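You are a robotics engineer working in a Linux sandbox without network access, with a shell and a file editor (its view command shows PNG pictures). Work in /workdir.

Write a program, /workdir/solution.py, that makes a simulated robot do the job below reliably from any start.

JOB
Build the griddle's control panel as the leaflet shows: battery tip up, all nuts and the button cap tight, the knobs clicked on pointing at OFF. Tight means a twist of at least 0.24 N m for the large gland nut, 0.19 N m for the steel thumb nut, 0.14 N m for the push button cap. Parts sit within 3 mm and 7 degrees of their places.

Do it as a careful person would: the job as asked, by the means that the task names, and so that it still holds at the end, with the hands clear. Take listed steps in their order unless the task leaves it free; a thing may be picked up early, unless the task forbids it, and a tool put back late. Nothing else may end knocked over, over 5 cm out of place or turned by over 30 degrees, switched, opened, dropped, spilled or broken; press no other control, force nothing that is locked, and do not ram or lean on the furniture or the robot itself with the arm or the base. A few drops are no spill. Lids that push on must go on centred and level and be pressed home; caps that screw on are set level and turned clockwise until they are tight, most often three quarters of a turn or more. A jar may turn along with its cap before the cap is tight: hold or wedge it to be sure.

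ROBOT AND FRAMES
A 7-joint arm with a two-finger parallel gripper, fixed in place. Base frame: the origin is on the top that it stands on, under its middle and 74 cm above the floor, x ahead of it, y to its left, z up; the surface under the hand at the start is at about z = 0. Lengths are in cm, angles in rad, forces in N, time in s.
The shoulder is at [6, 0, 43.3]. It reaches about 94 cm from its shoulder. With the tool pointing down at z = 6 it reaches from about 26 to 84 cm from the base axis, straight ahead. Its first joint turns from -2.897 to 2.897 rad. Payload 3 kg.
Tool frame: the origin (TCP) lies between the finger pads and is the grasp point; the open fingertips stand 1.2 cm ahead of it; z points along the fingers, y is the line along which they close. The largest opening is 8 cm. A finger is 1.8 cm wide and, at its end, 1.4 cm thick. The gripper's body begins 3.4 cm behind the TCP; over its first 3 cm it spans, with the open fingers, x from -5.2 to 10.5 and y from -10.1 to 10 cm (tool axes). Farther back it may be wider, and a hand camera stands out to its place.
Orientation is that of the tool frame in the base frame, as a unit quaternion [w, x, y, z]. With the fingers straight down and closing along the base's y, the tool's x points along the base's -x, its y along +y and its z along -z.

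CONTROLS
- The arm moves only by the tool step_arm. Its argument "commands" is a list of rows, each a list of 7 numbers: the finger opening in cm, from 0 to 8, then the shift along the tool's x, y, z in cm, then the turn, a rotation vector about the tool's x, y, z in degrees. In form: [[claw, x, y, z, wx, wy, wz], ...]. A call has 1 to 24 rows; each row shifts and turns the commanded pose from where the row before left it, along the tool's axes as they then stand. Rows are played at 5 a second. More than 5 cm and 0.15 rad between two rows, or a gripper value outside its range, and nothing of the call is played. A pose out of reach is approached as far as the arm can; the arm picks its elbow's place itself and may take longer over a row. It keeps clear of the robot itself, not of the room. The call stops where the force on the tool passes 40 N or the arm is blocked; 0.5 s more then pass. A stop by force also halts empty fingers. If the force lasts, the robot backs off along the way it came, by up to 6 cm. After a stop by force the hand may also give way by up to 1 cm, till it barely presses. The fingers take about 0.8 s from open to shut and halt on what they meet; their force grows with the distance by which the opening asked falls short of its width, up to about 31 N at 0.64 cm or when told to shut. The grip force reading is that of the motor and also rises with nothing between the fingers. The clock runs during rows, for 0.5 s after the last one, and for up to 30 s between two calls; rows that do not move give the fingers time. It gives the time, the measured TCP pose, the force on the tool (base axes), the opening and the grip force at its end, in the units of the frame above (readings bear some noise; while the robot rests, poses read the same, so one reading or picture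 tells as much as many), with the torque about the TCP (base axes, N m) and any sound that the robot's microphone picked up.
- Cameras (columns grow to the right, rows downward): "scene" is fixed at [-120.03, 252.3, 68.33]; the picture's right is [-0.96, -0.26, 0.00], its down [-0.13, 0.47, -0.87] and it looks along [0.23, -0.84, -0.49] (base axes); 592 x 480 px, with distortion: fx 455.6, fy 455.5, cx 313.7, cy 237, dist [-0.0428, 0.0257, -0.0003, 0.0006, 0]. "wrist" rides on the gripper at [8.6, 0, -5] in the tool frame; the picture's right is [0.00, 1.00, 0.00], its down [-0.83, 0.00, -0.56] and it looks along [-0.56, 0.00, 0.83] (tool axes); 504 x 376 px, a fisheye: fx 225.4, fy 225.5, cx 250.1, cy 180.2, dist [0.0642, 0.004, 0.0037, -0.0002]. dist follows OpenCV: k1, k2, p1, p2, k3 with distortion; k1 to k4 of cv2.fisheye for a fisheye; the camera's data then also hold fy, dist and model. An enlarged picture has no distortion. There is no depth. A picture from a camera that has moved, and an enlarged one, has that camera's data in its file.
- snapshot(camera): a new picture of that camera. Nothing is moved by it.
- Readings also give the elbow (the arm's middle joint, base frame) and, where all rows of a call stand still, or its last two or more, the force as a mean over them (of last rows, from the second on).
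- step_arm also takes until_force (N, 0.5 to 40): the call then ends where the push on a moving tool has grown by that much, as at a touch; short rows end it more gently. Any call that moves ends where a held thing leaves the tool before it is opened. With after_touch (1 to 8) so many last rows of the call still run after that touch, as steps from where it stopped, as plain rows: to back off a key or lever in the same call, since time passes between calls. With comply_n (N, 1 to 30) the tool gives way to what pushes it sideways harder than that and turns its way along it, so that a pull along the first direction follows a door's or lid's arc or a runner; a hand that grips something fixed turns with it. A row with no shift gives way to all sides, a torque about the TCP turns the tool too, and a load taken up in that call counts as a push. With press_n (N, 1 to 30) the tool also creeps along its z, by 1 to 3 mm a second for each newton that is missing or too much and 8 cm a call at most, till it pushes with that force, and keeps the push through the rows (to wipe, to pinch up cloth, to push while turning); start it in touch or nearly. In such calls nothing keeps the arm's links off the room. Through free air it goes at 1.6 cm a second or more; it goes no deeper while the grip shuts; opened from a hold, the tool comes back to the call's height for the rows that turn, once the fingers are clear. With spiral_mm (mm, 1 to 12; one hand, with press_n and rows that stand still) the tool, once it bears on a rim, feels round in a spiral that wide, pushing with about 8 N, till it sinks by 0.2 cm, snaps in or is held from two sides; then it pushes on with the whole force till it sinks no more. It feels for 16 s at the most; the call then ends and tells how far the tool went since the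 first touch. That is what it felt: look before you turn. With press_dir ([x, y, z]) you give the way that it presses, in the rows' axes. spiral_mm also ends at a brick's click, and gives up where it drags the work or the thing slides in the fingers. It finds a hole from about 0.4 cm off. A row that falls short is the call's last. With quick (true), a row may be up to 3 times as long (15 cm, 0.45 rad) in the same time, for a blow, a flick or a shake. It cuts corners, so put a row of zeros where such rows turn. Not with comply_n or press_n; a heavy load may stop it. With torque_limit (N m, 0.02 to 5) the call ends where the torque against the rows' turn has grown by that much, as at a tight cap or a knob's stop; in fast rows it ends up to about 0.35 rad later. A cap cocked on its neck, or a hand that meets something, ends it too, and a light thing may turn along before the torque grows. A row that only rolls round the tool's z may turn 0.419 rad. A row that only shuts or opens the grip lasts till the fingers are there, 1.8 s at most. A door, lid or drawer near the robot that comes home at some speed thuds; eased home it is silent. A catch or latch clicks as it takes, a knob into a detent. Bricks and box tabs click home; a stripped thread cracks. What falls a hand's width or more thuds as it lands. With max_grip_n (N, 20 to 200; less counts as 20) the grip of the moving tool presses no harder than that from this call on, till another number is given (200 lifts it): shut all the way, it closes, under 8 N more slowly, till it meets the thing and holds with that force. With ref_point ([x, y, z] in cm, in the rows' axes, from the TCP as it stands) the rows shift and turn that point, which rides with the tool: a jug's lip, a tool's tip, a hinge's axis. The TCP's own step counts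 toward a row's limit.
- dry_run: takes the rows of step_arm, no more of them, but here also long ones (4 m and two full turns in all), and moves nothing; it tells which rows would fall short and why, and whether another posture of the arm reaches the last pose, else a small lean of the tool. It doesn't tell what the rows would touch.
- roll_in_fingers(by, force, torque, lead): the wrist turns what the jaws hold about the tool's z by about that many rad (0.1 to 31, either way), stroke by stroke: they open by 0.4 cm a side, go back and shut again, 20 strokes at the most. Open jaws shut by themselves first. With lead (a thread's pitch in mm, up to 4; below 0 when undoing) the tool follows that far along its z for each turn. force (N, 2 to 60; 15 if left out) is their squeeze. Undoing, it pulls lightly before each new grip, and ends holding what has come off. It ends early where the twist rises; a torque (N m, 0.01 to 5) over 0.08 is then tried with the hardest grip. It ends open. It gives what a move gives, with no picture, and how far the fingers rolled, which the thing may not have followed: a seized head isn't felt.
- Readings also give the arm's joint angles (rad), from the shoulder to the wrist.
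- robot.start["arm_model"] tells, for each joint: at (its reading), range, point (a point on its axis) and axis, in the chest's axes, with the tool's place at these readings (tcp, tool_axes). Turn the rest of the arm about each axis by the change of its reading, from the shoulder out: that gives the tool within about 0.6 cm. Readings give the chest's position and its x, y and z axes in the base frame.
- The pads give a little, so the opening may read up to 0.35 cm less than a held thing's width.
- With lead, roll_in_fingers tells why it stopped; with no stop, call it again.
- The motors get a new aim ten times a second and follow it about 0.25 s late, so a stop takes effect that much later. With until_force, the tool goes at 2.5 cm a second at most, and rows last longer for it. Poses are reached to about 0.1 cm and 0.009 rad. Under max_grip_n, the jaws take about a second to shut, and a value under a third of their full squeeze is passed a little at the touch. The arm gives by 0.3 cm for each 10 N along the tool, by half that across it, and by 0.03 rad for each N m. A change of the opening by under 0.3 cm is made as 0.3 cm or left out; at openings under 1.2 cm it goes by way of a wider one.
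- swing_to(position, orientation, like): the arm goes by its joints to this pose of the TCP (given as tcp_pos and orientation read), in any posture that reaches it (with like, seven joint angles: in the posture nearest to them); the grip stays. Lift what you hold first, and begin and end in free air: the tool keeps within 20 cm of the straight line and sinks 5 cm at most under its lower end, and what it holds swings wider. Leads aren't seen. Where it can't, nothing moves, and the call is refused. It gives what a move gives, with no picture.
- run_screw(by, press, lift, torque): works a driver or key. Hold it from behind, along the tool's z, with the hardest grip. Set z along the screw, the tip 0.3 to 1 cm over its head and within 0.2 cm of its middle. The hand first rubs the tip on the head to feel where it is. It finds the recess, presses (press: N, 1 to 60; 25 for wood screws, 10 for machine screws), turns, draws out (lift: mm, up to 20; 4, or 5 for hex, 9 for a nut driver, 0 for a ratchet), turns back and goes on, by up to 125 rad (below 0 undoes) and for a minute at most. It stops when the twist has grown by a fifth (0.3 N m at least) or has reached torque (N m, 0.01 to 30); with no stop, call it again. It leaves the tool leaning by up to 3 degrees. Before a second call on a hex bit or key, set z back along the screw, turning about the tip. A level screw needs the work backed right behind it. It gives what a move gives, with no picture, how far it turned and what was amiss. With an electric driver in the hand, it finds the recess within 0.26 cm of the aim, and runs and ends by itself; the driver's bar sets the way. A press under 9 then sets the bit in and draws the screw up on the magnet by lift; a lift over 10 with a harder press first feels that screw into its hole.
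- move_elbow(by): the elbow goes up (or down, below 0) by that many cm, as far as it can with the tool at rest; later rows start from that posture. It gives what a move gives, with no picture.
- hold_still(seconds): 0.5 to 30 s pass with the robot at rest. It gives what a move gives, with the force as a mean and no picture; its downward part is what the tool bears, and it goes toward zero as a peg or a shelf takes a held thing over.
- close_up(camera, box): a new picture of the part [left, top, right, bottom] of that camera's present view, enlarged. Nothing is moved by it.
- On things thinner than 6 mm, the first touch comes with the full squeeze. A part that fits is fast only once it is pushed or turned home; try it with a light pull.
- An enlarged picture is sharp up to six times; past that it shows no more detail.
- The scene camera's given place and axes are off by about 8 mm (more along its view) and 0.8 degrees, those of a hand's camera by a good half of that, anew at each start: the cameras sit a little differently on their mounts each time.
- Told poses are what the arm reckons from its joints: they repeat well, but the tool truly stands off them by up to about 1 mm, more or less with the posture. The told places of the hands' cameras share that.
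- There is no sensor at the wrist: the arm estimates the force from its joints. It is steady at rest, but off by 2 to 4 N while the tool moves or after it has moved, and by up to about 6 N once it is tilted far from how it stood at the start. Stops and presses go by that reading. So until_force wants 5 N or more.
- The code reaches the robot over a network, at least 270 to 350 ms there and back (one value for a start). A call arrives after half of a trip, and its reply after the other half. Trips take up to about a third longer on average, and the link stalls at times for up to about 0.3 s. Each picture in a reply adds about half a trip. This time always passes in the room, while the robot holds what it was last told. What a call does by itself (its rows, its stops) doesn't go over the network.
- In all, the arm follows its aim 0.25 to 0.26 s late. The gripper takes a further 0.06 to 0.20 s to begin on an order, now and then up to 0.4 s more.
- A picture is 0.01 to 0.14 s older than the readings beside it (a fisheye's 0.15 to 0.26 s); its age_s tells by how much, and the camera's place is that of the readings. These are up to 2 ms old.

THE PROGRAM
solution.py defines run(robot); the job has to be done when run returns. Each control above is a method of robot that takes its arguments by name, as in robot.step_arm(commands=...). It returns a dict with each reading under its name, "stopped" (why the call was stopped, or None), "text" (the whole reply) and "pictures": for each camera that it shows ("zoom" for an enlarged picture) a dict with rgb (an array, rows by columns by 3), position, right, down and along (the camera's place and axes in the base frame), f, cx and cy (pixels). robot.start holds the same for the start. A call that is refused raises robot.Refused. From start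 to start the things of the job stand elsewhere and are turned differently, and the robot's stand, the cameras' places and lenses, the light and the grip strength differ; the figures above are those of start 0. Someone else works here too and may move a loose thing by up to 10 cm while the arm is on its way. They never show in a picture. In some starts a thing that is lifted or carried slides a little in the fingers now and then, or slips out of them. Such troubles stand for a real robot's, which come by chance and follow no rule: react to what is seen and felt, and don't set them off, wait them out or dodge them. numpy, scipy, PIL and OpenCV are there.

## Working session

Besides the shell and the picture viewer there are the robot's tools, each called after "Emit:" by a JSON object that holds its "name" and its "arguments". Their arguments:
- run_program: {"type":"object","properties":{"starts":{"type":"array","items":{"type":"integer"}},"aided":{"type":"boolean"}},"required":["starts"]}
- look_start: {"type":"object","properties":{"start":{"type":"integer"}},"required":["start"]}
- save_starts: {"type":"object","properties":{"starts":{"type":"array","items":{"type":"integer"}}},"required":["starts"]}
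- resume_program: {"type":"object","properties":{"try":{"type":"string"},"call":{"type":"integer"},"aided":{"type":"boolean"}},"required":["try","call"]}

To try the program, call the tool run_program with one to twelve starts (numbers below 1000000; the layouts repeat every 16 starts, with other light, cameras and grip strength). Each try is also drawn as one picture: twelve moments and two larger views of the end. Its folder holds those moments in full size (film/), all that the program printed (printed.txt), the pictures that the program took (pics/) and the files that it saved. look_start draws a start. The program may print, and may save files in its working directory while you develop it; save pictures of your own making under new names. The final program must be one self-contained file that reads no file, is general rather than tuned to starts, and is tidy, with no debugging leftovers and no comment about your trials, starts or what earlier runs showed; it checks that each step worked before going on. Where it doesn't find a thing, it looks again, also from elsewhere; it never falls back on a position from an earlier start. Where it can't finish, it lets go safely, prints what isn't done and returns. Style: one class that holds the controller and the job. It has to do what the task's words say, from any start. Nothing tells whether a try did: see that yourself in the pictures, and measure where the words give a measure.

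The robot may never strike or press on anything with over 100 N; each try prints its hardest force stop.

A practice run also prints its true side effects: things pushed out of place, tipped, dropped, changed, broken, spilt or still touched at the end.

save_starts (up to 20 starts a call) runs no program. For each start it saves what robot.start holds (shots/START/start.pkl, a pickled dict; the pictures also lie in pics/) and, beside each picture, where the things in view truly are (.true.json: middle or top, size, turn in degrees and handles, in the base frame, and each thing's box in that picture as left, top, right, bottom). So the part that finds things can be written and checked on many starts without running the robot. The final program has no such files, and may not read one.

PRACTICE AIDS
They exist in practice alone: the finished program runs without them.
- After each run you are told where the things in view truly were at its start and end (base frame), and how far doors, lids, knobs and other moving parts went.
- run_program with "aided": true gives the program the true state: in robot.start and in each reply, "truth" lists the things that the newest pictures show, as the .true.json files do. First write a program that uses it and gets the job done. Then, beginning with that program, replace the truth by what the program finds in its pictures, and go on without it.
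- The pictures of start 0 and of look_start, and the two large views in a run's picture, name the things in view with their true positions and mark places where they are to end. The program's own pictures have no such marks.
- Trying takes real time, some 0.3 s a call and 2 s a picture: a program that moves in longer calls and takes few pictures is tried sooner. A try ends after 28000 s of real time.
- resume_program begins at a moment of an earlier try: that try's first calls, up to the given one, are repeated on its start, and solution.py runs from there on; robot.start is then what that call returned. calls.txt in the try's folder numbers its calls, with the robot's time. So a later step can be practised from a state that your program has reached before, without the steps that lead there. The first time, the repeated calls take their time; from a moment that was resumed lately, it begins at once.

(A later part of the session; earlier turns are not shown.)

Emit:
{"name": "run_program", "arguments": {"starts": [0,2,3,4,5,7,8,9,10,11,12,13], "aided": true}}

```text
start 0: the program ran to its end; ended at 113 s after 69 calls; force stops 0; side effects: none; picture: runs/011_start0/film.png
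truly, at the start (base frame, cm): gas manifold middle [24.1, 14.9, 4.0], turned -96.0 degrees; black fascia panel middle [37.7, 14.5, 0.7], turned -85.0 degrees; brass valve spindle middle [38.0, 51.0, 4.1], turned -90.0 degrees; white seal bush middle [21.6, 53.7, 1.2], turned -47.0 degrees; chrome bezel middle [27.5, -8.8, 1.2], turned -137.0 degrees; brass valve spindle middle [38.0, 39.0, 4.1], turned -90.0 degrees; white seal bush middle [24.5, 42.9, 1.2], turned -113.0 degrees; chrome bezel middle [32.3, -21.0, 1.2], turned -78.0 degrees; red igniter battery middle [38.0, 45.0, 2.9], turned -90.0 degrees; large gland nut middle [28.0, 51.2, 1.3], turned -85.0 degrees; steel thumb nut middle [21.3, -8.2, 1.2], turned -90.0 degrees; burner knob middle [34.3, -6.1, 1.8], turned -110.0 degrees; large gland nut middle [19.3, 41.4, 1.3], turned -24.0 degrees; burner knob middle [40.6, -23.0, 1.8], turned 11.0 degrees; control panel leaflet middle [55.4, 14.3, 13.3], turned -89.0 degrees; valve part tray middle [29.5, 45.0, 0.8], turned -90.0 degrees
truly, at the end (base frame, cm): gas manifold middle [24.1, 14.9, 4.0], turned -96.0 degrees; black fascia panel middle [37.7, 14.5, 0.7], turned -85.0 degrees; brass valve spindle middle [38.0, 51.0, 4.1], turned -90.0 degrees; chrome bezel middle [27.5, -8.8, 1.2], turned -137.0 degrees; brass valve spindle middle [38.0, 39.0, 4.1], turned -90.0 degrees; chrome bezel middle [32.3, -21.0, 1.2], turned -78.0 degrees; large gland nut middle [28.0, 51.2, 1.3], turned -85.0 degrees; burner knob middle [34.3, -6.1, 1.8], turned -110.0 degrees; large gland nut middle [19.3, 41.4, 1.3], turned -24.0 degrees; burner knob middle [40.6, -23.0, 1.8], turned 11.0 degrees; push button cap middle [21.2, -21.1, 1.6], turned -90.0 degrees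; knob tray middle [30.0, -14.7, 0.7], turned -90.0 degrees; burner tray middle [20.5, -17.0, -14.4], turned -90.0 degrees; control panel leaflet middle [60.2, 9.9, 13.3], turned -90.0 degrees
no cal 2.6 9 5
no cal 2.6 16 8
14 parts

start 2: the program ran to its end; ended at 126 s after 70 calls; force stops 0; side effects: none; picture: runs/011_start2/film.png
truly, at the start (base frame, cm): gas manifold middle [37.7, 4.9, 4.0], turned -154.0 degrees; black fascia panel middle [50.6, -5.5, 0.7], turned -132.0 degrees; brass valve spindle middle [73.5, 19.8, 4.1], turned -135.0 degrees; white seal bush middle [67.0, 31.7, 1.2], turned -82.0 degrees; chrome bezel middle [22.5, -17.3, 1.2], turned 32.0 degrees; brass valve spindle middle [65.0, 11.3, 4.1], turned -135.0 degrees; white seal bush middle [52.5, 24.0, 1.2], turned -19.0 degrees; red igniter battery middle [70.0, 8.2, 2.5], turned 44.0 degrees; large gland nut middle [59.5, 33.3, 1.3], turned -16.0 degrees; steel thumb nut middle [19.6, -10.0, 1.2], turned -134.0 degrees; burner knob middle [28.5, -23.2, 1.8], turned 44.0 degrees; large gland nut middle [54.7, 19.8, 1.3], turned -55.0 degrees; push button cap middle [11.7, -22.7, 1.6], turned 49.0 degrees; valve part tray middle [63.3, 21.6, 0.8], turned -135.0 degrees
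truly, at the end (base frame, cm): gas manifold middle [37.7, 4.9, 4.0], turned -154.0 degrees; black fascia panel middle [50.6, -5.5, 0.7], turned -132.0 degrees; brass valve spindle middle [73.5, 19.8, 4.1], turned -135.0 degrees; white seal bush middle [67.0, 31.7, 1.2], turned -82.0 degrees; chrome bezel middle [22.5, -17.3, 1.2], turned 32.0 degrees; brass valve spindle middle [65.0, 11.3, 4.1], turned -135.0 degrees; white seal bush middle [52.5, 24.0, 1.2], turned -19.0 degrees; chrome bezel middle [17.1, -26.6, 1.2], turned -11.0 degrees; red igniter battery middle [70.0, 8.2, 2.5], turned 44.0 degrees; large gland nut middle [59.5, 33.3, 1.3], turned -16.0 degrees; steel thumb nut middle [19.6, -10.0, 1.2], turned -134.0 degrees; burner knob middle [28.5, -23.2, 1.8], turned 44.0 degrees; large gland nut middle [54.7, 19.8, 1.3], turned -55.0 degrees; steel thumb nut middle [15.3, -14.5, 1.2], turned -134.0 degrees; burner knob middle [25.6, -31.7, 1.8], turned -55.0 degrees; push button cap middle [11.7, -22.7, 1.6], turned 49.0 degrees
14 parts

start 3: the program ran to its end; ended at 114 s after 69 calls; force stops 0; side effects: none; picture: runs/011_start3/film.png
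truly, at the start (base frame, cm): gas manifold middle [30.9, -2.3, 4.0], turned -139.0 degrees; black fascia panel middle [42.5, -13.7, 0.7], turned -140.0 degrees; brass valve spindle middle [66.5, 12.8, 4.1], turned -135.0 degrees; white seal bush middle [58.1, 21.1, 1.2], turned -18.0 degrees; chrome bezel middle [17.5, -25.7, 1.2], turned 140.0 degrees; brass valve spindle middle [58.0, 4.3, 4.1], turned -135.0 degrees; white seal bush middle [57.2, 12.3, 1.2], turned -10.0 degrees; chrome bezel middle [10.3, -30.8, 1.2], turned -135.0 degrees; red igniter battery middle [64.3, 6.7, 2.9], turned -72.0 degrees; large gland nut middle [52.7, 24.5, 1.3], turned -179.0 degrees; steel thumb nut middle [14.8, -16.6, 1.2], turned -95.0 degrees; burner knob middle [22.8, -30.5, 1.8], turned -135.0 degrees; large gland nut middle [47.4, 17.0, 1.3], turned -135.0 degrees; steel thumb nut middle [10.5, -23.5, 1.2], turned -20.0 degrees; burner knob middle [16.9, -34.4, 1.8], turned -31.0 degrees; push button cap middle [3.1, -26.2, 1.6], turned -135.0 degrees
truly, at the end (base frame, cm): gas manifold middle [30.9, -2.3, 4.0], turned -139.0 degrees; black fascia panel middle [42.5, -13.7, 0.7], turned -140.0 degrees; chrome bezel middle [17.5, -25.7, 1.2], turned 140.0 degrees; chrome bezel middle [10.3, -30.8, 1.2], turned -135.0 degrees; large gland nut middle [52.7, 24.5, 1.3], turned -179.0 degrees; steel thumb nut middle [14.8, -16.6, 1.2], turned -95.0 degrees; burner knob middle [22.8, -30.5, 1.8], turned -135.0 degrees; large gland nut middle [47.4, 17.0, 1.3], turned -135.0 degrees; steel thumb nut middle [10.5, -23.5, 1.2], turned -20.0 degrees; burner knob middle [16.9, -34.4, 1.8], turned -31.0 degrees; push button cap middle [3.1, -26.2, 1.6], turned -135.0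 degrees; knob tray middle [13.8, -27.9, 0.7], turned -135.0 degrees
no cal 2.6 16 8
14 parts

start 4: the program ran to its end; ended at 120 s after 69 calls; force stops 0; side effects: none; picture: runs/011_start4/film.png
truly, at the start (base frame, cm): gas manifold middle [30.3, -2.3, 4.0], turned -138.0 degrees; black fascia panel middle [42.2, -15.5, 0.7], turned -135.0 degrees; brass valve spindle middle [66.5, 12.7, 4.1], turned -135.0 degrees; white seal bush middle [57.6, 29.8, 0.8], turned -126.0 degrees; brass valve spindle middle [58.0, 4.2, 4.1], turned -135.0 degrees; white seal bush middle [53.1, 7.0, 1.2], turned 136.0 degrees; red igniter battery middle [64.1, 9.8, 2.9], turned 65.0 degrees; large gland nut middle [60.4, 22.5, 1.3], turned 18.0 degrees; large gland nut middle [48.1, 12.4, 1.3], turned 176.0 degrees; burner knob middle [14.3, -36.2, 1.8], turned -78.0 degrees; camp grill knob middle [44.6, 34.7, -13.7], turned -135.0 degrees; valve part tray middle [56.2, 14.5, 0.8], turned -135.0 degrees; camp grill knob middle [49.1, 39.2, -13.7], turned -135.0 degrees
truly, at the end (base frame, cm): gas manifold middle [30.3, -2.3, 4.0], turned -138.0 degrees; black fascia panel middle [42.2, -15.5, 0.7], turned -135.0 degrees; brass valve spindle middle [66.5, 12.7, 4.1], turned -135.0 degrees; chrome bezel middle [21.1, -24.3, 1.2], turned 49.0 degrees; brass valve spindle middle [58.0, 4.2, 4.1], turned -135.0 degrees; white seal bush middle [53.1, 7.0, 1.2], turned 136.0 degrees; chrome bezel middle [9.3, -28.4, 1.2], turned -90.0 degrees; red igniter battery middle [64.1, 9.8, 2.9], turned 65.0 degrees; steel thumb nut middle [14.2, -16.3, 1.2], turned 70.0 degrees; burner knob middle [22.8, -30.5, 1.8], turned -135.0 degrees; large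 gland nut middle [48.1, 12.4, 1.3], turned 176.0 degrees; steel thumb nut middle [16.2, -26.9, 1.2], turned -94.0 degrees; burner knob middle [14.3, -36.2, 1.8], turned -78.0 degrees; push button cap middle [3.0, -26.2, 1.6], turned -135.0 degrees; knob tray middle [13.8, -27.9, 0.7], turned -135.0 degrees; roller tray middle [7.4, -21.6, -27.3], turned -135.0 degrees
no cal 2.6 16 8
14 parts

start 5: the program ran to its end; ended at 124 s after 80 calls; force stops 0; side effects: none; picture: runs/011_start5/film.png
truly, at the start (base frame, cm): gas manifold middle [32.4, -2.3, 4.0], turned -137.0 degrees; black fascia panel middle [43.3, -12.5, 0.7], turned -132.0 degrees; brass valve spindle middle [67.1, 12.2, 4.1], turned -135.0 degrees; white seal bush middle [58.8, 24.5, 1.2], turned 147.0 degrees; chrome bezel middle [21.2, -23.3, 1.2], turned -112.0 degrees; brass valve spindle middle [58.6, 3.7, 4.1], turned -135.0 degrees; white seal bush middle [54.2, 20.0, 1.2], turned 96.0 degrees; red igniter battery middle [62.3, 2.6, 2.9], turned 40.0 degrees; large gland nut middle [59.7, 17.6, 1.3], turned 63.0 degrees; burner knob middle [22.8, -30.5, 1.8], turned -135.0 degrees; large gland nut middle [48.5, 13.8, 1.3], turned -82.0 degrees; control panel leaflet middle [52.7, -26.3, 13.3], turned -136.0 degrees; valve part tray middle [56.9, 14.0, 0.8], turned -135.0 degrees
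truly, at the end (base frame, cm): gas manifold middle [32.4, -2.3, 4.0], turned -137.0 degrees; black fascia panel middle [43.3, -12.5, 0.7], turned -132.0 degrees; brass valve spindle middle [67.1, 12.2, 4.1], turned -135.0 degrees; chrome bezel middle [21.2, -23.3, 1.2], turned -112.0 degrees; brass valve spindle middle [58.6, 3.7, 4.1], turned -135.0 degrees; chrome bezel middle [11.7, -29.5, 1.2], turned 143.0 degrees; red igniter battery middle [62.3, 2.6, 2.9], turned 40.0 degrees; large gland nut middle [59.7, 17.6, 1.3], turned 63.0 degrees; steel thumb nut middle [16.6, -19.5, 1.2], turned 0.0 degrees; burner knob middle [22.8, -30.5, 1.8], turned -135.0 degrees; large gland nut middle [48.5, 13.8, 1.3], turned -82.0 degrees; steel thumb nut middle [7.8, -21.5, 1.2], turned -135.0 degrees; burner knob middle [6.2, -33.0, 1.8], turned 63.0 degrees; push button cap middle [5.4, -25.3, 1.6], turned 42.0 degrees; knob tray middle [13.8, -27.9, 0.7], turned -135.0 degrees; roller tray middle [7.4, -21.6, -27.3], turned -135.0 degrees
no cal 2.6 16 8
14 parts

start 7: the program ran to its end; ended at 101 s after 61 calls; force stops 0; side effects: none; picture: runs/011_start7/film.png
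truly, at the start (base frame, cm): gas manifold middle [26.0, -6.6, 4.0], turned -134.0 degrees; black fascia panel middle [36.8, -18.5, 0.7], turned -133.0 degrees; brass valve spindle middle [62.9, 9.2, 4.1], turned -135.0 degrees; white seal bush middle [59.0, 15.4, 1.2], turned -10.0 degrees; chrome bezel middle [14.2, -23.4, 1.2], turned 153.0 degrees; brass valve spindle middle [54.4, 0.7, 4.1], turned -135.0 degrees; white seal bush middle [50.8, 16.6, 1.2], turned 73.0 degrees; chrome bezel middle [6.8, -38.7, 1.2], turned 74.0 degrees; red igniter battery middle [62.0, 4.8, 2.9], turned -29.0 degrees; large gland nut middle [48.7, 21.2, 1.3], turned 37.0 degrees; steel thumb nut middle [8.6, -20.6, 1.2], turned -135.0 degrees; burner knob middle [17.8, -33.1, 1.8], turned 88.0 degrees; large gland nut middle [40.8, 10.1, 1.3], turned -140.0 degrees; steel thumb nut middle [5.8, -23.8, 1.2], turned -59.0 degrees; burner knob middle [15.4, -42.0, 1.8], turned 138.0 degrees; push button cap middle [-0.5, -29.8, 1.6], turned -135.0 degrees
truly, at the end (base frame, cm): gas manifold middle [26.0, -6.6, 4.0], turned -134.0 degrees; black fascia panel middle [36.8, -18.5, 0.7], turned -133.0 degrees; brass valve spindle middle [62.9, 9.2, 4.1], turned -135.0 degrees; chrome bezel middle [14.2, -23.4, 1.2], turned 153.0 degrees; brass valve spindle middle [54.4, 0.7, 4.1], turned -135.0 degrees; chrome bezel middle [6.8, -38.7, 1.2], turned 74.0 degrees; large gland nut middle [48.7, 21.2, 1.3], turned 37.0 degrees; steel thumb nut middle [8.6, -20.6, 1.2], turned -135.0 degrees; burner knob middle [17.8, -33.1, 1.8], turned 88.0 degrees; large gland nut middle [40.8, 10.1, 1.3], turned -140.0 degrees; steel thumb nut middle [5.8, -23.8, 1.2], turned -59.0 degrees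; burner knob middle [15.4, -42.0, 1.8], turned 138.0 degrees; push button cap middle [-0.5, -29.8, 1.6], turned -135.0 degrees; knob tray middle [10.3, -31.5, 0.7], turned -135.0 degrees; control panel leaflet middle [47.7, -31.5, 13.3], turned -136.0 degrees
no cal 0 9 0
no cal 1.3 9 0
no cal 2.6 9 5
no cal 2.6 16 8
14 parts

start 8: the program ran to its end; ended at 139 s after 98 calls; force stops 0; side effects: none; picture: runs/011_start8/film.png
truly, at the start (base frame, cm): gas manifold middle [25.4, 14.5, 4.0], turned -94.0 degrees; black fascia panel middle [38.4, 13.6, 0.7], turned -96.0 degrees; brass valve spindle middle [38.8, 52.0, 4.1], turned -93.0 degrees; white seal bush middle [41.6, 36.8, 1.2], turned 146.0 degrees; chrome bezel middle [26.1, -13.2, 1.2], turned 26.0 degrees; brass valve spindle middle [38.1, 40.0, 4.1], turned -93.0 degrees; white seal bush middle [22.1, 47.3, 1.2], turned 175.0 degrees; chrome bezel middle [29.0, -19.5, 1.2], turned -90.0 degrees; red igniter battery middle [38.4, 46.0, 2.9], turned -93.0 degrees; large gland nut middle [25.6, 54.9, 1.3], turned 86.0 degrees; steel thumb nut middle [20.7, -8.5, 1.2], turned -90.0 degrees; burner knob middle [37.1, -8.1, 1.8], turned -150.0 degrees; large gland nut middle [24.7, 42.6, 1.3], turned 129.0 degrees; steel thumb nut middle [20.7, -14.7, 1.2], turned -90.0 degrees; burner knob middle [39.1, -23.4, 1.8], turned -117.0 degrees; push button cap middle [22.5, -22.8, 1.6], turned 83.0 degrees
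truly, at the end (base frame, cm): gas manifold middle [25.4, 14.5, 4.0], turned -94.0 degrees; black fascia panel middle [38.4, 13.6, 0.7], turned -96.0 degrees; brass valve spindle middle [38.8, 52.0, 4.1], turned -93.0 degrees; chrome bezel middle [26.1, -13.2, 1.2], turned 26.0 degrees; brass valve spindle middle [38.1, 40.0, 4.1], turned -93.0 degrees; chrome bezel middle [29.0, -19.5, 1.2], turned -90.0 degrees; steel thumb nut middle [20.7, -8.5, 1.2], turned -90.0 degrees; burner knob middle [37.1, -8.1, 1.8], turned -150.0 degrees; large gland nut middle [24.7, 42.6, 1.3], turned 129.0 degrees; steel thumb nut middle [20.7, -14.7, 1.2], turned -90.0 degrees; burner knob middle [39.1, -23.4, 1.8], turned -117.0 degrees; push button cap middle [22.5, -22.8, 1.6], turned 83.0 degrees; knob tray middle [29.5, -15.0, 0.7], turned -90.0 degrees; burner tray middle [20.5, -17.0, -14.4], turned -90.0 degrees; burner tube middle [7.3, -17.0, -14.3], turned -90.0 degrees; steel roller middle [20.5, -15.0, -26.5], turned -90.0 degrees
no cal 2.6 16 8
14 parts

start 9: the program ran to its end; ended at 108 s after 70 calls; force stops 0; side effects: none; picture: runs/011_start9/film.png
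truly, at the start (base frame, cm): gas manifold middle [38.5, 6.0, 4.0], turned -135.0 degrees; black fascia panel middle [49.5, -5.2, 0.7], turned -136.0 degrees; brass valve spindle middle [73.5, 19.8, 4.1], turned -135.0 degrees; white seal bush middle [69.2, 29.0, 1.2], turned -40.0 degrees; chrome bezel middle [20.3, -16.8, 1.2], turned -94.0 degrees; brass valve spindle middle [65.1, 11.3, 4.1], turned -135.0 degrees; white seal bush middle [60.5, 24.7, 1.2], turned -163.0 degrees; chrome bezel middle [18.5, -25.0, 1.2], turned -45.0 degrees; large gland nut middle [56.8, 31.0, 1.3], turned 19.0 degrees; steel thumb nut middle [29.8, -17.0, 1.2], turned -56.0 degrees; burner knob middle [27.5, -25.0, 1.8], turned -117.0 degrees; large gland nut middle [55.2, 17.5, 1.3], turned -154.0 degrees; steel thumb nut middle [14.8, -14.4, 1.2], turned -135.0 degrees; burner knob middle [23.5, -29.8, 1.8], turned -135.0 degrees
truly, at the end (base frame, cm): gas manifold middle [38.5, 6.0, 4.0], turned -135.0 degrees; black fascia panel middle [49.5, -5.2, 0.7], turned -136.0 degrees; brass valve spindle middle [73.5, 19.8, 4.1], turned -135.0 degrees; chrome bezel middle [20.3, -16.8, 1.2], turned -94.0 degrees; brass valve spindle middle [65.1, 11.3, 4.1], turned -135.0 degrees; chrome bezel middle [18.5, -25.0, 1.2], turned -45.0 degrees; red igniter battery middle [69.3, 15.6, 2.9], turned -135.0 degrees; large gland nut middle [56.8, 31.0, 1.3], turned 19.0 degrees; steel thumb nut middle [29.8, -17.0, 1.2], turned -56.0 degrees; burner knob middle [27.5, -25.0, 1.8], turned -117.0 degrees; large gland nut middle [55.2, 17.5, 1.3], turned -154.0 degrees; steel thumb nut middle [14.8, -14.4, 1.2], turned -135.0 degrees; burner knob middle [23.5, -29.8, 1.8], turned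 -135.0 degrees; push button cap middle [13.4, -19.4, 1.6], turned -162.0 degrees; knob tray middle [20.9, -20.9, 0.7], turned -135.0 degrees; roller tray middle [14.5, -14.5, -27.3], turned -135.0 degrees
14 parts

start 10: the program ran to its end; ended at 105 s after 65 calls; force stops 0; side effects: none; picture: runs/011_start10/film.png
truly, at the start (base frame, cm): gas manifold middle [24.7, -10.1, 4.0], turned -90.0 degrees; black fascia panel middle [38.9, -10.4, 0.7], turned -84.0 degrees; brass valve spindle middle [38.3, 28.4, 4.1], turned -88.0 degrees; white seal bush middle [30.7, 29.0, 1.2], turned -178.0 degrees; chrome bezel middle [28.9, -34.4, 1.2], turned -92.0 degrees; brass valve spindle middle [38.7, 16.4, 4.1], turned -88.0 degrees; white seal bush middle [33.5, 8.1, 0.8], turned -94.0 degrees; chrome bezel middle [30.6, -47.3, 1.2], turned -133.0 degrees; red igniter battery middle [41.7, 22.5, 2.9], turned -116.0 degrees; large gland nut middle [19.0, 30.4, 1.3], turned -2.0 degrees; steel thumb nut middle [21.9, -31.9, 1.2], turned -93.0 degrees; burner knob middle [36.2, -36.7, 1.8], turned 37.0 degrees; large gland nut middle [24.2, 17.7, 1.3], turned 54.0 degrees; steel thumb nut middle [20.4, -38.3, 1.2], turned -92.0 degrees; burner knob middle [37.3, -43.6, 1.8], turned -92.0 degrees; push button cap middle [20.2, -45.0, 1.6], turned -92.0 degrees
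truly, at the end (base frame, cm): gas manifold middle [24.7, -10.1, 4.0], turned -90.0 degrees; black fascia panel middle [38.9, -10.4, 0.7], turned -84.0 degrees; brass valve spindle middle [38.3, 28.4, 4.1], turned -88.0 degrees; chrome bezel middle [28.9, -34.4, 1.2], turned -92.0 degrees; brass valve spindle middle [38.7, 16.4, 4.1], turned -88.0 degrees; chrome bezel middle [30.6, -47.3, 1.2], turned -133.0 degrees; steel thumb nut middle [21.9, -31.9, 1.2], turned -93.0 degrees; burner knob middle [36.2, -36.7, 1.8], turned 37.0 degrees; large gland nut middle [24.2, 17.7, 1.3], turned 54.0 degrees; steel thumb nut middle [20.4, -38.3, 1.2], turned -92.0 degrees; burner knob middle [37.3, -43.6, 1.8], turned -92.0 degrees; push button cap middle [20.2, -45.0, 1.6], turned -92.0 degrees; knob tray middle [29.2, -38.9, 0.7], turned -92.0 degrees; burner tray middle [20.5, -42.0, -14.4], turned -90.0 degrees; roller tray middle [20.5, -40.0, -27.3], turned -90.0 degrees; control panel leaflet middle [55.5, -10.0, 13.3], turned -90.0 degrees
no cal 2.6 9 5
no cal 2.6 16 8
14 parts

start 11: the program ran to its end; ended at 126 s after 105 calls; force stops 0; side effects: none; picture: runs/011_start11/film.png
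truly, at the start (base frame, cm): gas manifold middle [25.2, 19.0, 4.0], turned -90.0 degrees; black fascia panel middle [36.9, 19.5, 0.7], turned -88.0 degrees; brass valve spindle middle [38.0, 56.0, 4.1], turned -90.0 degrees; white seal bush middle [38.8, 40.6, 1.2], turned 57.0 degrees; chrome bezel middle [27.5, -5.3, 1.2], turned -102.0 degrees; brass valve spindle middle [38.0, 44.0, 4.1], turned -90.0 degrees; white seal bush middle [26.7, 45.6, 1.2], turned -22.0 degrees; chrome bezel middle [26.7, -14.1, 1.2], turned -70.0 degrees; red igniter battery middle [41.7, 49.5, 2.9], turned -11.0 degrees; large gland nut middle [25.2, 55.0, 1.3], turned 39.0 degrees; steel thumb nut middle [20.7, -3.5, 1.2], turned -90.0 degrees; burner knob middle [37.7, -5.5, 1.8], turned -90.0 degrees; large gland nut middle [20.0, 42.1, 1.3], turned -110.0 degrees; steel thumb nut middle [20.7, -9.7, 1.2], turned -90.0 degrees; burner knob middle [34.5, -11.9, 1.8], turned 69.0 degrees; push button cap middle [20.7, -16.4, 1.6], turned -90.0 degrees
truly, at the end (base frame, cm): gas manifold middle [25.2, 19.0, 4.0], turned -90.0 degrees; black fascia panel middle [36.9, 19.5, 0.7], turned -88.0 degrees; brass valve spindle middle [38.0, 56.0, 4.1], turned -90.0 degrees; chrome bezel middle [27.5, -5.3, 1.2], turned -102.0 degrees; brass valve spindle middle [38.0, 44.0, 4.1], turned -90.0 degrees; chrome bezel middle [26.7, -14.1, 1.2], turned -70.0 degrees; large gland nut middle [25.2, 55.0, 1.3], turned 39.0 degrees; steel thumb nut middle [20.7, -3.5, 1.2], turned -90.0 degrees; burner knob middle [37.7, -5.5, 1.8], turned -90.0 degrees; large gland nut middle [20.0, 42.1, 1.3], turned -110.0 degrees; steel thumb nut middle [20.7, -9.7, 1.2], turned -90.0 degrees;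 burner knob middle [34.5, -11.9, 1.8], turned 69.0 degrees; push button cap middle [20.7, -16.4, 1.6], turned -90.0 degrees; knob tray middle [29.5, -10.0, 0.7], turned -90.0 degrees; burner tray middle [20.5, -12.0, -14.4], turned -90.0 degrees; burner tube middle [12.4, -12.0, -14.3], turned -90.0 degrees
14 parts

start 12: the program ran to its end; ended at 112 s after 70 calls; force stops 0; side effects: none; picture: runs/011_start12/film.png
truly, at the start (base frame, cm): gas manifold middle [31.2, -2.3, 4.0], turned -134.0 degrees; black fascia panel middle [43.4, -14.2, 0.7], turned -135.0 degrees; brass valve spindle middle [66.7, 12.9, 4.1], turned -135.0 degrees; white seal bush middle [67.4, 16.6, 1.2], turned 154.0 degrees; chrome bezel middle [15.8, -22.8, 1.2], turned -133.0 degrees; brass valve spindle middle [58.2, 4.3, 4.1], turned -135.0 degrees; white seal bush middle [54.9, 8.2, 1.2], turned 177.0 degrees; red igniter battery middle [60.1, 16.6, 2.9], turned -100.0 degrees; large gland nut middle [57.8, 22.3, 1.3], turned -16.0 degrees; burner knob middle [23.7, -25.0, 1.8], turned 160.0 degrees; large gland nut middle [47.5, 17.0, 1.3], turned -135.0 degrees; burner knob middle [16.1, -35.3, 1.8], turned -133.0 degrees; control panel leaflet middle [53.8, -25.5, 13.3], turned -137.0 degrees; valve part tray middle [56.4, 14.6, 0.8], turned -135.0 degrees; knob tray middle [13.1, -26.4, 0.7], turned -133.0 degrees; camp grill firebox middle [29.2, 0.2, -11.4], turned -135.0 degrees
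truly, at the end (base frame, cm): gas manifold middle [31.2, -2.3, 4.0], turned -134.0 degrees; black fascia panel middle [43.4, -14.2, 0.7], turned -135.0 degrees; brass valve spindle middle [66.7, 12.9, 4.1], turned -135.0 degrees; chrome bezel middle [15.8, -22.8, 1.2], turned -133.0 degrees; brass valve spindle middle [58.2, 4.3, 4.1], turned -135.0 degrees; white seal bush middle [54.9, 8.2, 1.2], turned 177.0 degrees; chrome bezel middle [11.5, -29.4, 1.2], turned -109.0 degrees; red igniter battery middle [60.1, 16.6, 2.9], turned -100.0 degrees; steel thumb nut middle [10.6, -18.1, 1.2], turned -75.0 degrees; burner knob middle [23.7, -25.0, 1.8], turned 160.0 degrees; large gland nut middle [47.5, 17.0, 1.3], turned -135.0 degrees; steel thumb nut middle [6.9, -20.3, 1.2], turned -133.0 degrees; burner knob middle [16.1, -35.3, 1.8], turned -133.0 degrees; push button cap middle [2.3, -25.2, 1.6], turned -133.0 degrees; knob tray middle [13.1, -26.4, 0.7], turned -133.0 degrees; flame shield middle [4.6, -21.6, -14.1], turned -135.0 degrees
no cal 2.6 16 8
14 parts

start 13: the program ran to its end; ended at 96 s after 62 calls; force stops 0; side effects: none; picture: runs/011_start13/film.png
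truly, at the start (base frame, cm): gas manifold middle [23.5, 11.6, 4.0], turned -90.0 degrees; black fascia panel middle [39.8, 10.9, 0.7], turned -88.0 degrees; brass valve spindle middle [38.0, 46.0, 4.1], turned -90.0 degrees; white seal bush middle [41.4, 39.9, 1.2], turned -154.0 degrees; chrome bezel middle [29.5, -14.2, 1.2], turned -92.0 degrees; brass valve spindle middle [38.0, 34.0, 4.1], turned -90.0 degrees; white seal bush middle [26.2, 31.4, 1.2], turned -81.0 degrees; chrome bezel middle [29.2, -23.2, 1.2], turned -92.0 degrees; red igniter battery middle [38.0, 40.0, 2.9], turned -90.0 degrees; large gland nut middle [21.1, 46.7, 1.3], turned 80.0 degrees; steel thumb nut middle [21.3, -11.9, 1.2], turned -92.0 degrees; burner knob middle [37.2, -12.8, 1.8], turned -74.0 degrees; large gland nut middle [23.0, 38.2, 1.3], turned 114.0 degrees; steel thumb nut middle [21.1, -18.1, 1.2], turned -92.0 degrees; burner knob middle [35.9, -26.8, 1.8], turned 34.0 degrees; push button cap middle [23.1, -24.9, 1.6], turned 115.0 degrees
truly, at the end (base frame, cm): gas manifold middle [23.5, 11.6, 4.0], turned -90.0 degrees; black fascia panel middle [39.8, 10.9, 0.7], turned -88.0 degrees; brass valve spindle middle [38.0, 46.0, 4.1], turned -90.0 degrees; chrome bezel middle [29.5, -14.2, 1.2], turned -92.0 degrees; brass valve spindle middle [38.0, 34.0, 4.1], turned -90.0 degrees; chrome bezel middle [29.2, -23.2, 1.2], turned -92.0 degrees; red igniter battery middle [38.0, 40.0, 2.9], turned -90.0 degrees; steel thumb nut middle [21.3, -11.9, 1.2], turned -92.0 degrees; burner knob middle [37.2, -12.8, 1.8], turned -74.0 degrees; large gland nut middle [23.0, 38.2, 1.3], turned 114.0 degrees; steel thumb nut middle [21.1, -18.1, 1.2], turned -92.0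 degrees; burner knob middle [35.9, -26.8, 1.8], turned 34.0 degrees; push button cap middle [23.1, -24.9, 1.6], turned 115.0 degrees; knob tray middle [29.9, -18.7, 0.7], turned -92.0 degrees; control panel leaflet middle [55.7, 0.6, 13.3], turned -91.0 degrees; roller tray middle [20.5, -20.0, -27.3], turned -90.0 degrees
no cal 0 9 0
no cal 1.3 9 0
no cal 2.6 9 5
no cal 2.6 16 8
14 parts
```

```bash
cd /workdir; ls; ls src dev runs; cat src/a_head.py; cat src/c_motion.py
```

```text
dev
lay.py
m.png
m2.png
pics
runs
shots
solution.py
src
start0
t.py
dev:
base.py
kin.py
mont.py
stub.py
survey_main.py

runs:
002_start1
003_start1
004_start1
005_start1
006_start1
007_start1
008_start3
009_start0
009_start6
010_start1
010_start6
011_start0
011_start10
011_start11
011_start12
011_start13
011_start2
011_start3
011_start4
011_start5
011_start7
011_start8
011_start9

src:
a_head.py
c_motion.py
"""Builds the griddle's control panel with one arm and its wrist camera.

Lengths are in cm, angles in rad, forces in N and torques in N m. A pose is a pair of
position and rotation matrix in the base frame.
"""
from collections import namedtuple

import cv2
import numpy as np
from scipy.optimize import least_squares
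from scipy.spatial.transform import Rotation

UP = np.array([0.0, 0.0, 1.0])

# The arm, with all joints at zero: shoulder, then the steps to elbow, wrist and TCP.
SHOULDER = np.array([6.0, 0.0, 43.3])
UPPER_ARM = np.array([8.25, 0.0, 31.6])
FOREARM = np.array([-8.25, 0.0, 38.4])
WRIST_TO_TCP = np.array([-8.8, 0.0, 20.7])
FINGER_TIP = 1.2

# A solid is an upright box with rounded sides (a cylinder where it is all rounding).
Solid = namedtuple("Solid", "centre half radius axes", defaults=(0.0, np.eye(3)))
STAND = (
    Solid((-5.0, 4.35, 8.35), (19.9, 17.7, 2.0)),
    Solid((0.0, 0.0, 3.0), (0.0, 0.0, 4.0), 13.0),
    Solid((6.0, 0.0, 30.0), (0.0, 0.0, 20.0), 10.2),
)
TABLE = Solid((0.0, 0.0, -50.0), (200.0, 200.0, 50.0))
CLUTTER_TOP = 9.6


def rot_z(angle):
    c, s = np.cos(angle), np.sin(angle)
    o = np.zeros_like(c)
    return np.stack([c, -s, o, s, c, o, o, o, o + 1], -1).reshape(np.shape(angle) + (3, 3))


def rot_y(angle):
    c, s = np.cos(angle), np.sin(angle)
    o = np.zeros_like(c)
    return np.stack([c, o, s, o, o + 1, o, -s, o, c], -1).reshape(np.shape(angle) + (3, 3))


def tool_down(yaw, lean=0.0):
    """Tool axes with the fingers down, the camera looking towards yaw; lean lowers it."""
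    return rot_z(yaw) @ rot_y(np.pi - lean)


def unit(v):
    return v / (np.linalg.norm(v, axis=-1, keepdims=True) + 1e-12)


def wrap(angle):
    return (angle + np.pi) % (2 * np.pi) - np.pi


def box_points(low, high, step):
    """Points on the surface of a box."""
    axes = [np.linspace(a, b, int(np.ceil((b - a) / step)) + 1) for a, b in zip(low, high)]
    grid = np.stack(np.meshgrid(*axes), -1).reshape(-1, 3)
    return grid[np.any(np.isclose(grid, low) | np.isclose(grid, high), axis=1)]


def distance_to(solid, points):
    """Signed distance of points from a solid."""
    d = np.abs((points - solid.centre) @ solid.axes) - solid.half
    side = np.hypot(np.maximum(d[..., 0], 0), np.maximum(d[..., 1], 0)) - solid.radius
    side = side + np.minimum(np.maximum(d[..., 0], d[..., 1]), 0)
    return (np.hypot(np.maximum(side, 0), np.maximum(d[..., 2], 0))
            + np.minimum(np.maximum(side, d[..., 2]), 0))

    # ------------------------------------------------------------------ kinematics

    @staticmethod
    def forward(q):
        """TCP, tool axes, elbow and wrist for joint angles (last axis)."""
        upper = rot_z(q[..., 0]) @ rot_y(q[..., 1]) @ rot_z(q[..., 2])
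        fore = upper @ rot_y(q[..., 3])
        hand = fore @ rot_z(q[..., 4]) @ rot_y(q[..., 5])
        elbow = SHOULDER + upper @ UPPER_ARM
        wrist = elbow + fore @ FOREARM
        return wrist + hand @ WRIST_TO_TCP, hand @ rot_z(q[..., 6]), elbow, wrist

    def postures(self, pos, rot):
        """The elbow-up joint angles that reach a pose, sampled along the last joint."""
        q7 = np.linspace(*self.limits[6], 200)
        hand = rot @ rot_z(-q7)
        reach = pos - hand @ WRIST_TO_TCP - SHOULDER
        a, b = np.linalg.norm(UPPER_ARM), np.linalg.norm(FOREARM)
        kink = np.arctan2(UPPER_ARM[0], UPPER_ARM[2]) - np.arctan2(FOREARM[0], FOREARM[2])
        local = np.einsum("nji,nj->ni", hand, reach)
        with np.errstate(invalid="ignore"):
            q4 = np.arccos(((reach ** 2).sum(1) - a * a - b * b) / (2 * a * b)) + kink
            bent = rot_y(-q4) @ UPPER_ARM + FOREARM
            roll = np.arcsin(-local[:, 1] / bent[:, 0])
        found = []
        for q5 in (roll, wrap(np.pi - roll)):
            q6 = wrap(np.arctan2(bent[:, 0] * np.cos(q5), bent[:, 2])
                      - np.arctan2(local[:, 0], local[:, 2]))
            upper = hand @ rot_y(-q6) @ rot_z(-q5) @ rot_y(-q4)
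            for s in (1, -1):
                found.append(np.c_[np.arctan2(s * upper[:, 1, 2], s * upper[:, 0, 2]),
                                   s * np.arccos(np.clip(upper[:, 2, 2], -1, 1)),
                                   np.arctan2(s * upper[:, 2, 1], -s * upper[:, 2, 0]),
                                   q4, q5, q6, q7])
        q = np.vstack(found)
        return q[(self.joint_room(q) > 0) & (np.abs(q[:, 2]) < 1.5)]

    def joint_room(self, q):
        return np.minimum(q - self.limits[:, 0], self.limits[:, 1] - q).min(-1)

    def posture_for(self, poses):
        """The cost and joint angles of the best posture to begin a run of poses in."""
        first = self.postures(*poses[0])
        q, room, strain = first, self.joint_room(first), 0.0
        for pose in poses[1:]:
            options = self.postures(*pose)
            if not len(options) or not len(first):
                return np.inf, None
            gaps = np.linalg.norm(q[:, None] - options[None], axis=2)
            q, strain = options[gaps.argmin(1)], np.maximum(strain, gaps.min(1))
            room = np.minimum(room, self.joint_room(q))
        if not len(first):
            return np.inf, None
        cost = (6.0 * np.maximum(0.3 - room, 0) + 0.4 * np.abs(first[:, 2])
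                + 2.0 * np.maximum(strain - 0.5, 0)
                + 0.12 * np.linalg.norm(first - self.joints, axis=1))
        cost[(room < 0.04) | (strain > 1.2)] = np.inf
        return cost.min(), first[cost.argmin()]

    # ------------------------------------------------------------------ clearance

    @staticmethod
    def hand_points(width, step):
        """Points on the hand and its camera, in tool axes."""
        h = width / 2
        boxes = [((-2.0, -10.3, -6.5), (2.0, 10.3, -3.4)), ((-3.0, -10.3, -11.0), (3.0, 10.3, -6.5)),
                 ((-5.2, -1.6, -8.1), (-3.0, 1.6, -4.5)), ((7.6, -1.2, -8.3), (10.9, 1.2, -5.0)),
                 ((3.0, -0.5, -9.8), (7.6, 0.5, -7.0))]
        for low, high in (((-0.9, h, -0.7), (0.9, h + 1.5, FINGER_TIP)),
                          ((-1.05, h + 0.8, -3.4), (1.05, h + 2.7, -0.7))):
            boxes += [(low, high), ((low[0], -high[1], low[2]), (high[0], -low[1], high[2]))]
        turn = np.arange(0, 2 * np.pi, step / 4.5)
        flange = [np.c_[4.5 * np.cos(turn), 4.5 * np.sin(turn), np.full(len(turn), z)]
                  for z in (-11.0, -15.0, -21.0, -27.0)]
        return np.vstack([box_points(low, high, step) for low, high in boxes] + flange)

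    @staticmethod
    def clearance(pos, rot, points, solids):
        """The least distance between tool-fixed points and solids, for one pose or many."""
        world = np.asarray(pos)[..., None, :] + points @ np.swapaxes(rot, -1, -2)
        flat = world.reshape(-1, 3)
        middle = (flat.min(0) + flat.max(0)) / 2
        spread = np.linalg.norm(flat.max(0) - middle)
        least = np.full(world.shape[:-2], 3.0)
        for solid in solids:
            if distance_to(solid, middle) < spread + 3.0:
                least = np.minimum(least, distance_to(solid, world).min(-1))
        return least

    def air_room(self, pos, rot):
        """The clearance of the hand and its load when all that lies on the table is a block."""
        points = np.vstack([self.hand_points(self.width, 2.0), self.load_points()])
        clutter = Solid((0.0, 0.0, 0.0), (200.0, 200.0, CLUTTER_TOP))
        return self.clearance(pos, rot, points, [clutter, *STAND, *self.leaflet_solids(1.0)])

    def joint_path(self, start, end):
        count = int(np.abs(end - start).max() / 0.06) + 3
        return start + np.linspace(0, 1, count)[:, None] * (end - start)

    def path_is_clear(self, start, end):
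        pos, rot, elbow, wrist = self.forward(self.joint_path(start, end))
        if pos[:, 2].min() < min(CLUTTER_TOP + FINGER_TIP, pos[0, 2] - 0.1, pos[-1, 2] - 0.1):
            return False
        if rot[:, 2, 2].max() > min(-0.6, rot[0, 2, 2], rot[-1, 2, 2]) + 0.3:
            return False
        room = self.air_room(pos, rot)
        arm = np.vstack([wrist, (2 * wrist + elbow) / 3])
        return (room.min() > min(0.3, room[0] - 0.05, room[-1] - 0.05)
                and all(distance_to(s, arm).min() > 9.0 for s in self.leaflet_solids(0.0)))

    def routes(self, goal):
        """Clear ways to a posture as lists of postures, straight or by way of higher poses."""
        start = self.joints
        if self.path_is_clear(start, goal):
            yield [goal]
        for rise in (3.0, 7.0, 13.0, 20.0):
            for shares in ((0.5,), (0.33, 0.67), (0.0, 0.25, 0.5, 0.75, 1.0)):
                for out in (0.0, 6.0, -6.0):
                    way = [self.raised(start, goal, s, rise, out) for s in shares] + [goal]
                    if all(self.path_is_clear(a, b) for a, b in zip([start] + way, way)):
                        yield way

    def raised(self, start, goal, share, rise, out):
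        """A posture part of the way from start to goal, with the TCP moved up and outwards."""
        q = start + share * (goal - start)
        ends, here = self.forward(np.array([start, goal]))[0], self.forward(q)[0]
        aim = here + out * unit((here - SHOULDER) * (1, 1, 0))
        aim[2] = (1 - share) * ends[0, 2] + share * ends[1, 2] + rise
        for _ in range(6):
            pos = self.forward(q + np.vstack([np.zeros(7), 1e-4 * np.eye(7)]))[0]
            slope = (pos[1:] - pos[0]).T / 1e-4
            q = q + slope.T @ np.linalg.solve(slope @ slope.T + 20.0 * np.eye(3), aim - pos[0])
            q = np.clip(q, self.limits[:, 0] + 0.05, self.limits[:, 1] - 0.05)
        return q

    # ------------------------------------------------------------------ motion

    def note(self, reply):
        """Takes over the readings of a reply."""
        w, x, y, z = reply["orientation"]
        self.pos = np.array(reply["tcp_pos"], float)
        self.joints = np.array(reply["joint angles"], float)
        self.rot = Rotation.from_quat([x, y, z, w]).as_matrix()
        self.width = float(reply["width"])
        self.force = np.array(reply["contact_force"], float)
        self.torque = np.array(reply["wrist_torque"], float)
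        self.reply = reply
        return reply

    def rows(self, poses, step=4.0, turn=0.13):
        """The rows that lead in straight lines through the poses."""
        rows, (pos, rot) = [], (self.pos, self.rot)
        for goal, goal_rot in poses:
            spin = Rotation.from_matrix(rot.T @ goal_rot).as_rotvec()
            count = int(max(1, np.ceil(np.linalg.norm(goal - pos) / step),
                            np.ceil(np.linalg.norm(spin) / turn)))
            for _ in range(count):
                shift = rot.T @ (goal - pos) / count
                rows.append([float(v) for v in (self.claw, *shift, *np.degrees(spin / count))])
                rot = rot @ Rotation.from_rotvec(spin / count).as_matrix()
            pos, rot = goal, goal_rot
        return rows

    def play(self, rows, **options):
        """Plays rows; tells whether they ran to their end."""
        for i in range(0, len(rows), 24):
            if self.note(self.robot.step_arm(commands=rows[i:i + 24], **options))["stopped"]:
                return False
        return True

    def move(self, pos, rot=None, step=4.0, **options):
        return self.play(self.rows([(pos, self.rot if rot is None else rot)], step), **options)

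    def settle(self, pos, rot, within=0.04):
        """Goes to a pose and corrects what the motors leave over."""
        for _ in range(3):
            spin = Rotation.from_matrix(self.rot.T @ rot).magnitude()
            if np.linalg.norm(self.pos - pos) < within and spin < within / 8:
                break
            self.move(pos, rot)

    def set_claw(self, width, **options):
        self.claw = float(np.clip(width, 0.0, 8.0))
        self.play([[self.claw, 0, 0, 0, 0, 0, 0]], **options)

    def can_reach(self, poses):
        reply = self.robot.dry_run(commands=self.rows(poses, step=60.0, turn=3.0))
        return not reply.get("would fall short")

    def swing(self, goal, depth=0):
        """Goes by the joints to a posture, in halves where the way bows out."""
        pos, rot, _, _ = self.forward(self.joint_path(self.joints, goal))
        bow = np.linalg.norm(np.cross(pos - pos[0], unit(pos[-1] - pos[0])), axis=1).max()
        if bow < 17.0 and pos[:, 2].min() > min(pos[0, 2], pos[-1, 2]) - 4.0:
            x, y, z, w = Rotation.from_matrix(rot[-1]).as_quat().tolist()
            try:
                self.note(self.robot.swing_to(position=pos[-1].tolist(), orientation=[w, x, y, z],
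                                              like=goal.tolist()))
                return np.linalg.norm(self.pos - pos[-1]) < 1.0
            except self.robot.Refused:
                depth += 1
        return (depth < 3 and self.swing((self.joints + goal) / 2, depth + 1)
                and self.swing(goal, depth + 1))

    def travel(self, goal):
        """Goes through free air to a posture; tells whether it got there."""
        for attempt in range(3):
            ways = self.routes(goal)
            for _ in range(attempt):
                next(ways, None)
            way = next(ways, None)
            if way is None:
                break
            if all(self.swing(q) for q in way):
                return True
        return False

    def go_to_best(self, options):
        """Goes to the first pose of the best of (cost, poses) options that the arm can follow.

        Gives that option's poses, or None.
        """
        ranked = []
        for cost, poses in sorted(options, key=lambda option: option[0]):
            if len(ranked) >= 4 and cost > sorted(r[0] for r in ranked)[3]:
                break
            extra, q = self.posture_for(poses)
            if np.isfinite(extra):
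                ranked.append((cost + extra, q, poses))
        for _, q, poses in sorted(ranked, key=lambda option: option[0])[:6]:
            if self.travel(q) and (len(poses) == 1 or self.can_reach(poses[1:] + poses[:1])):
                return poses
        return None
```

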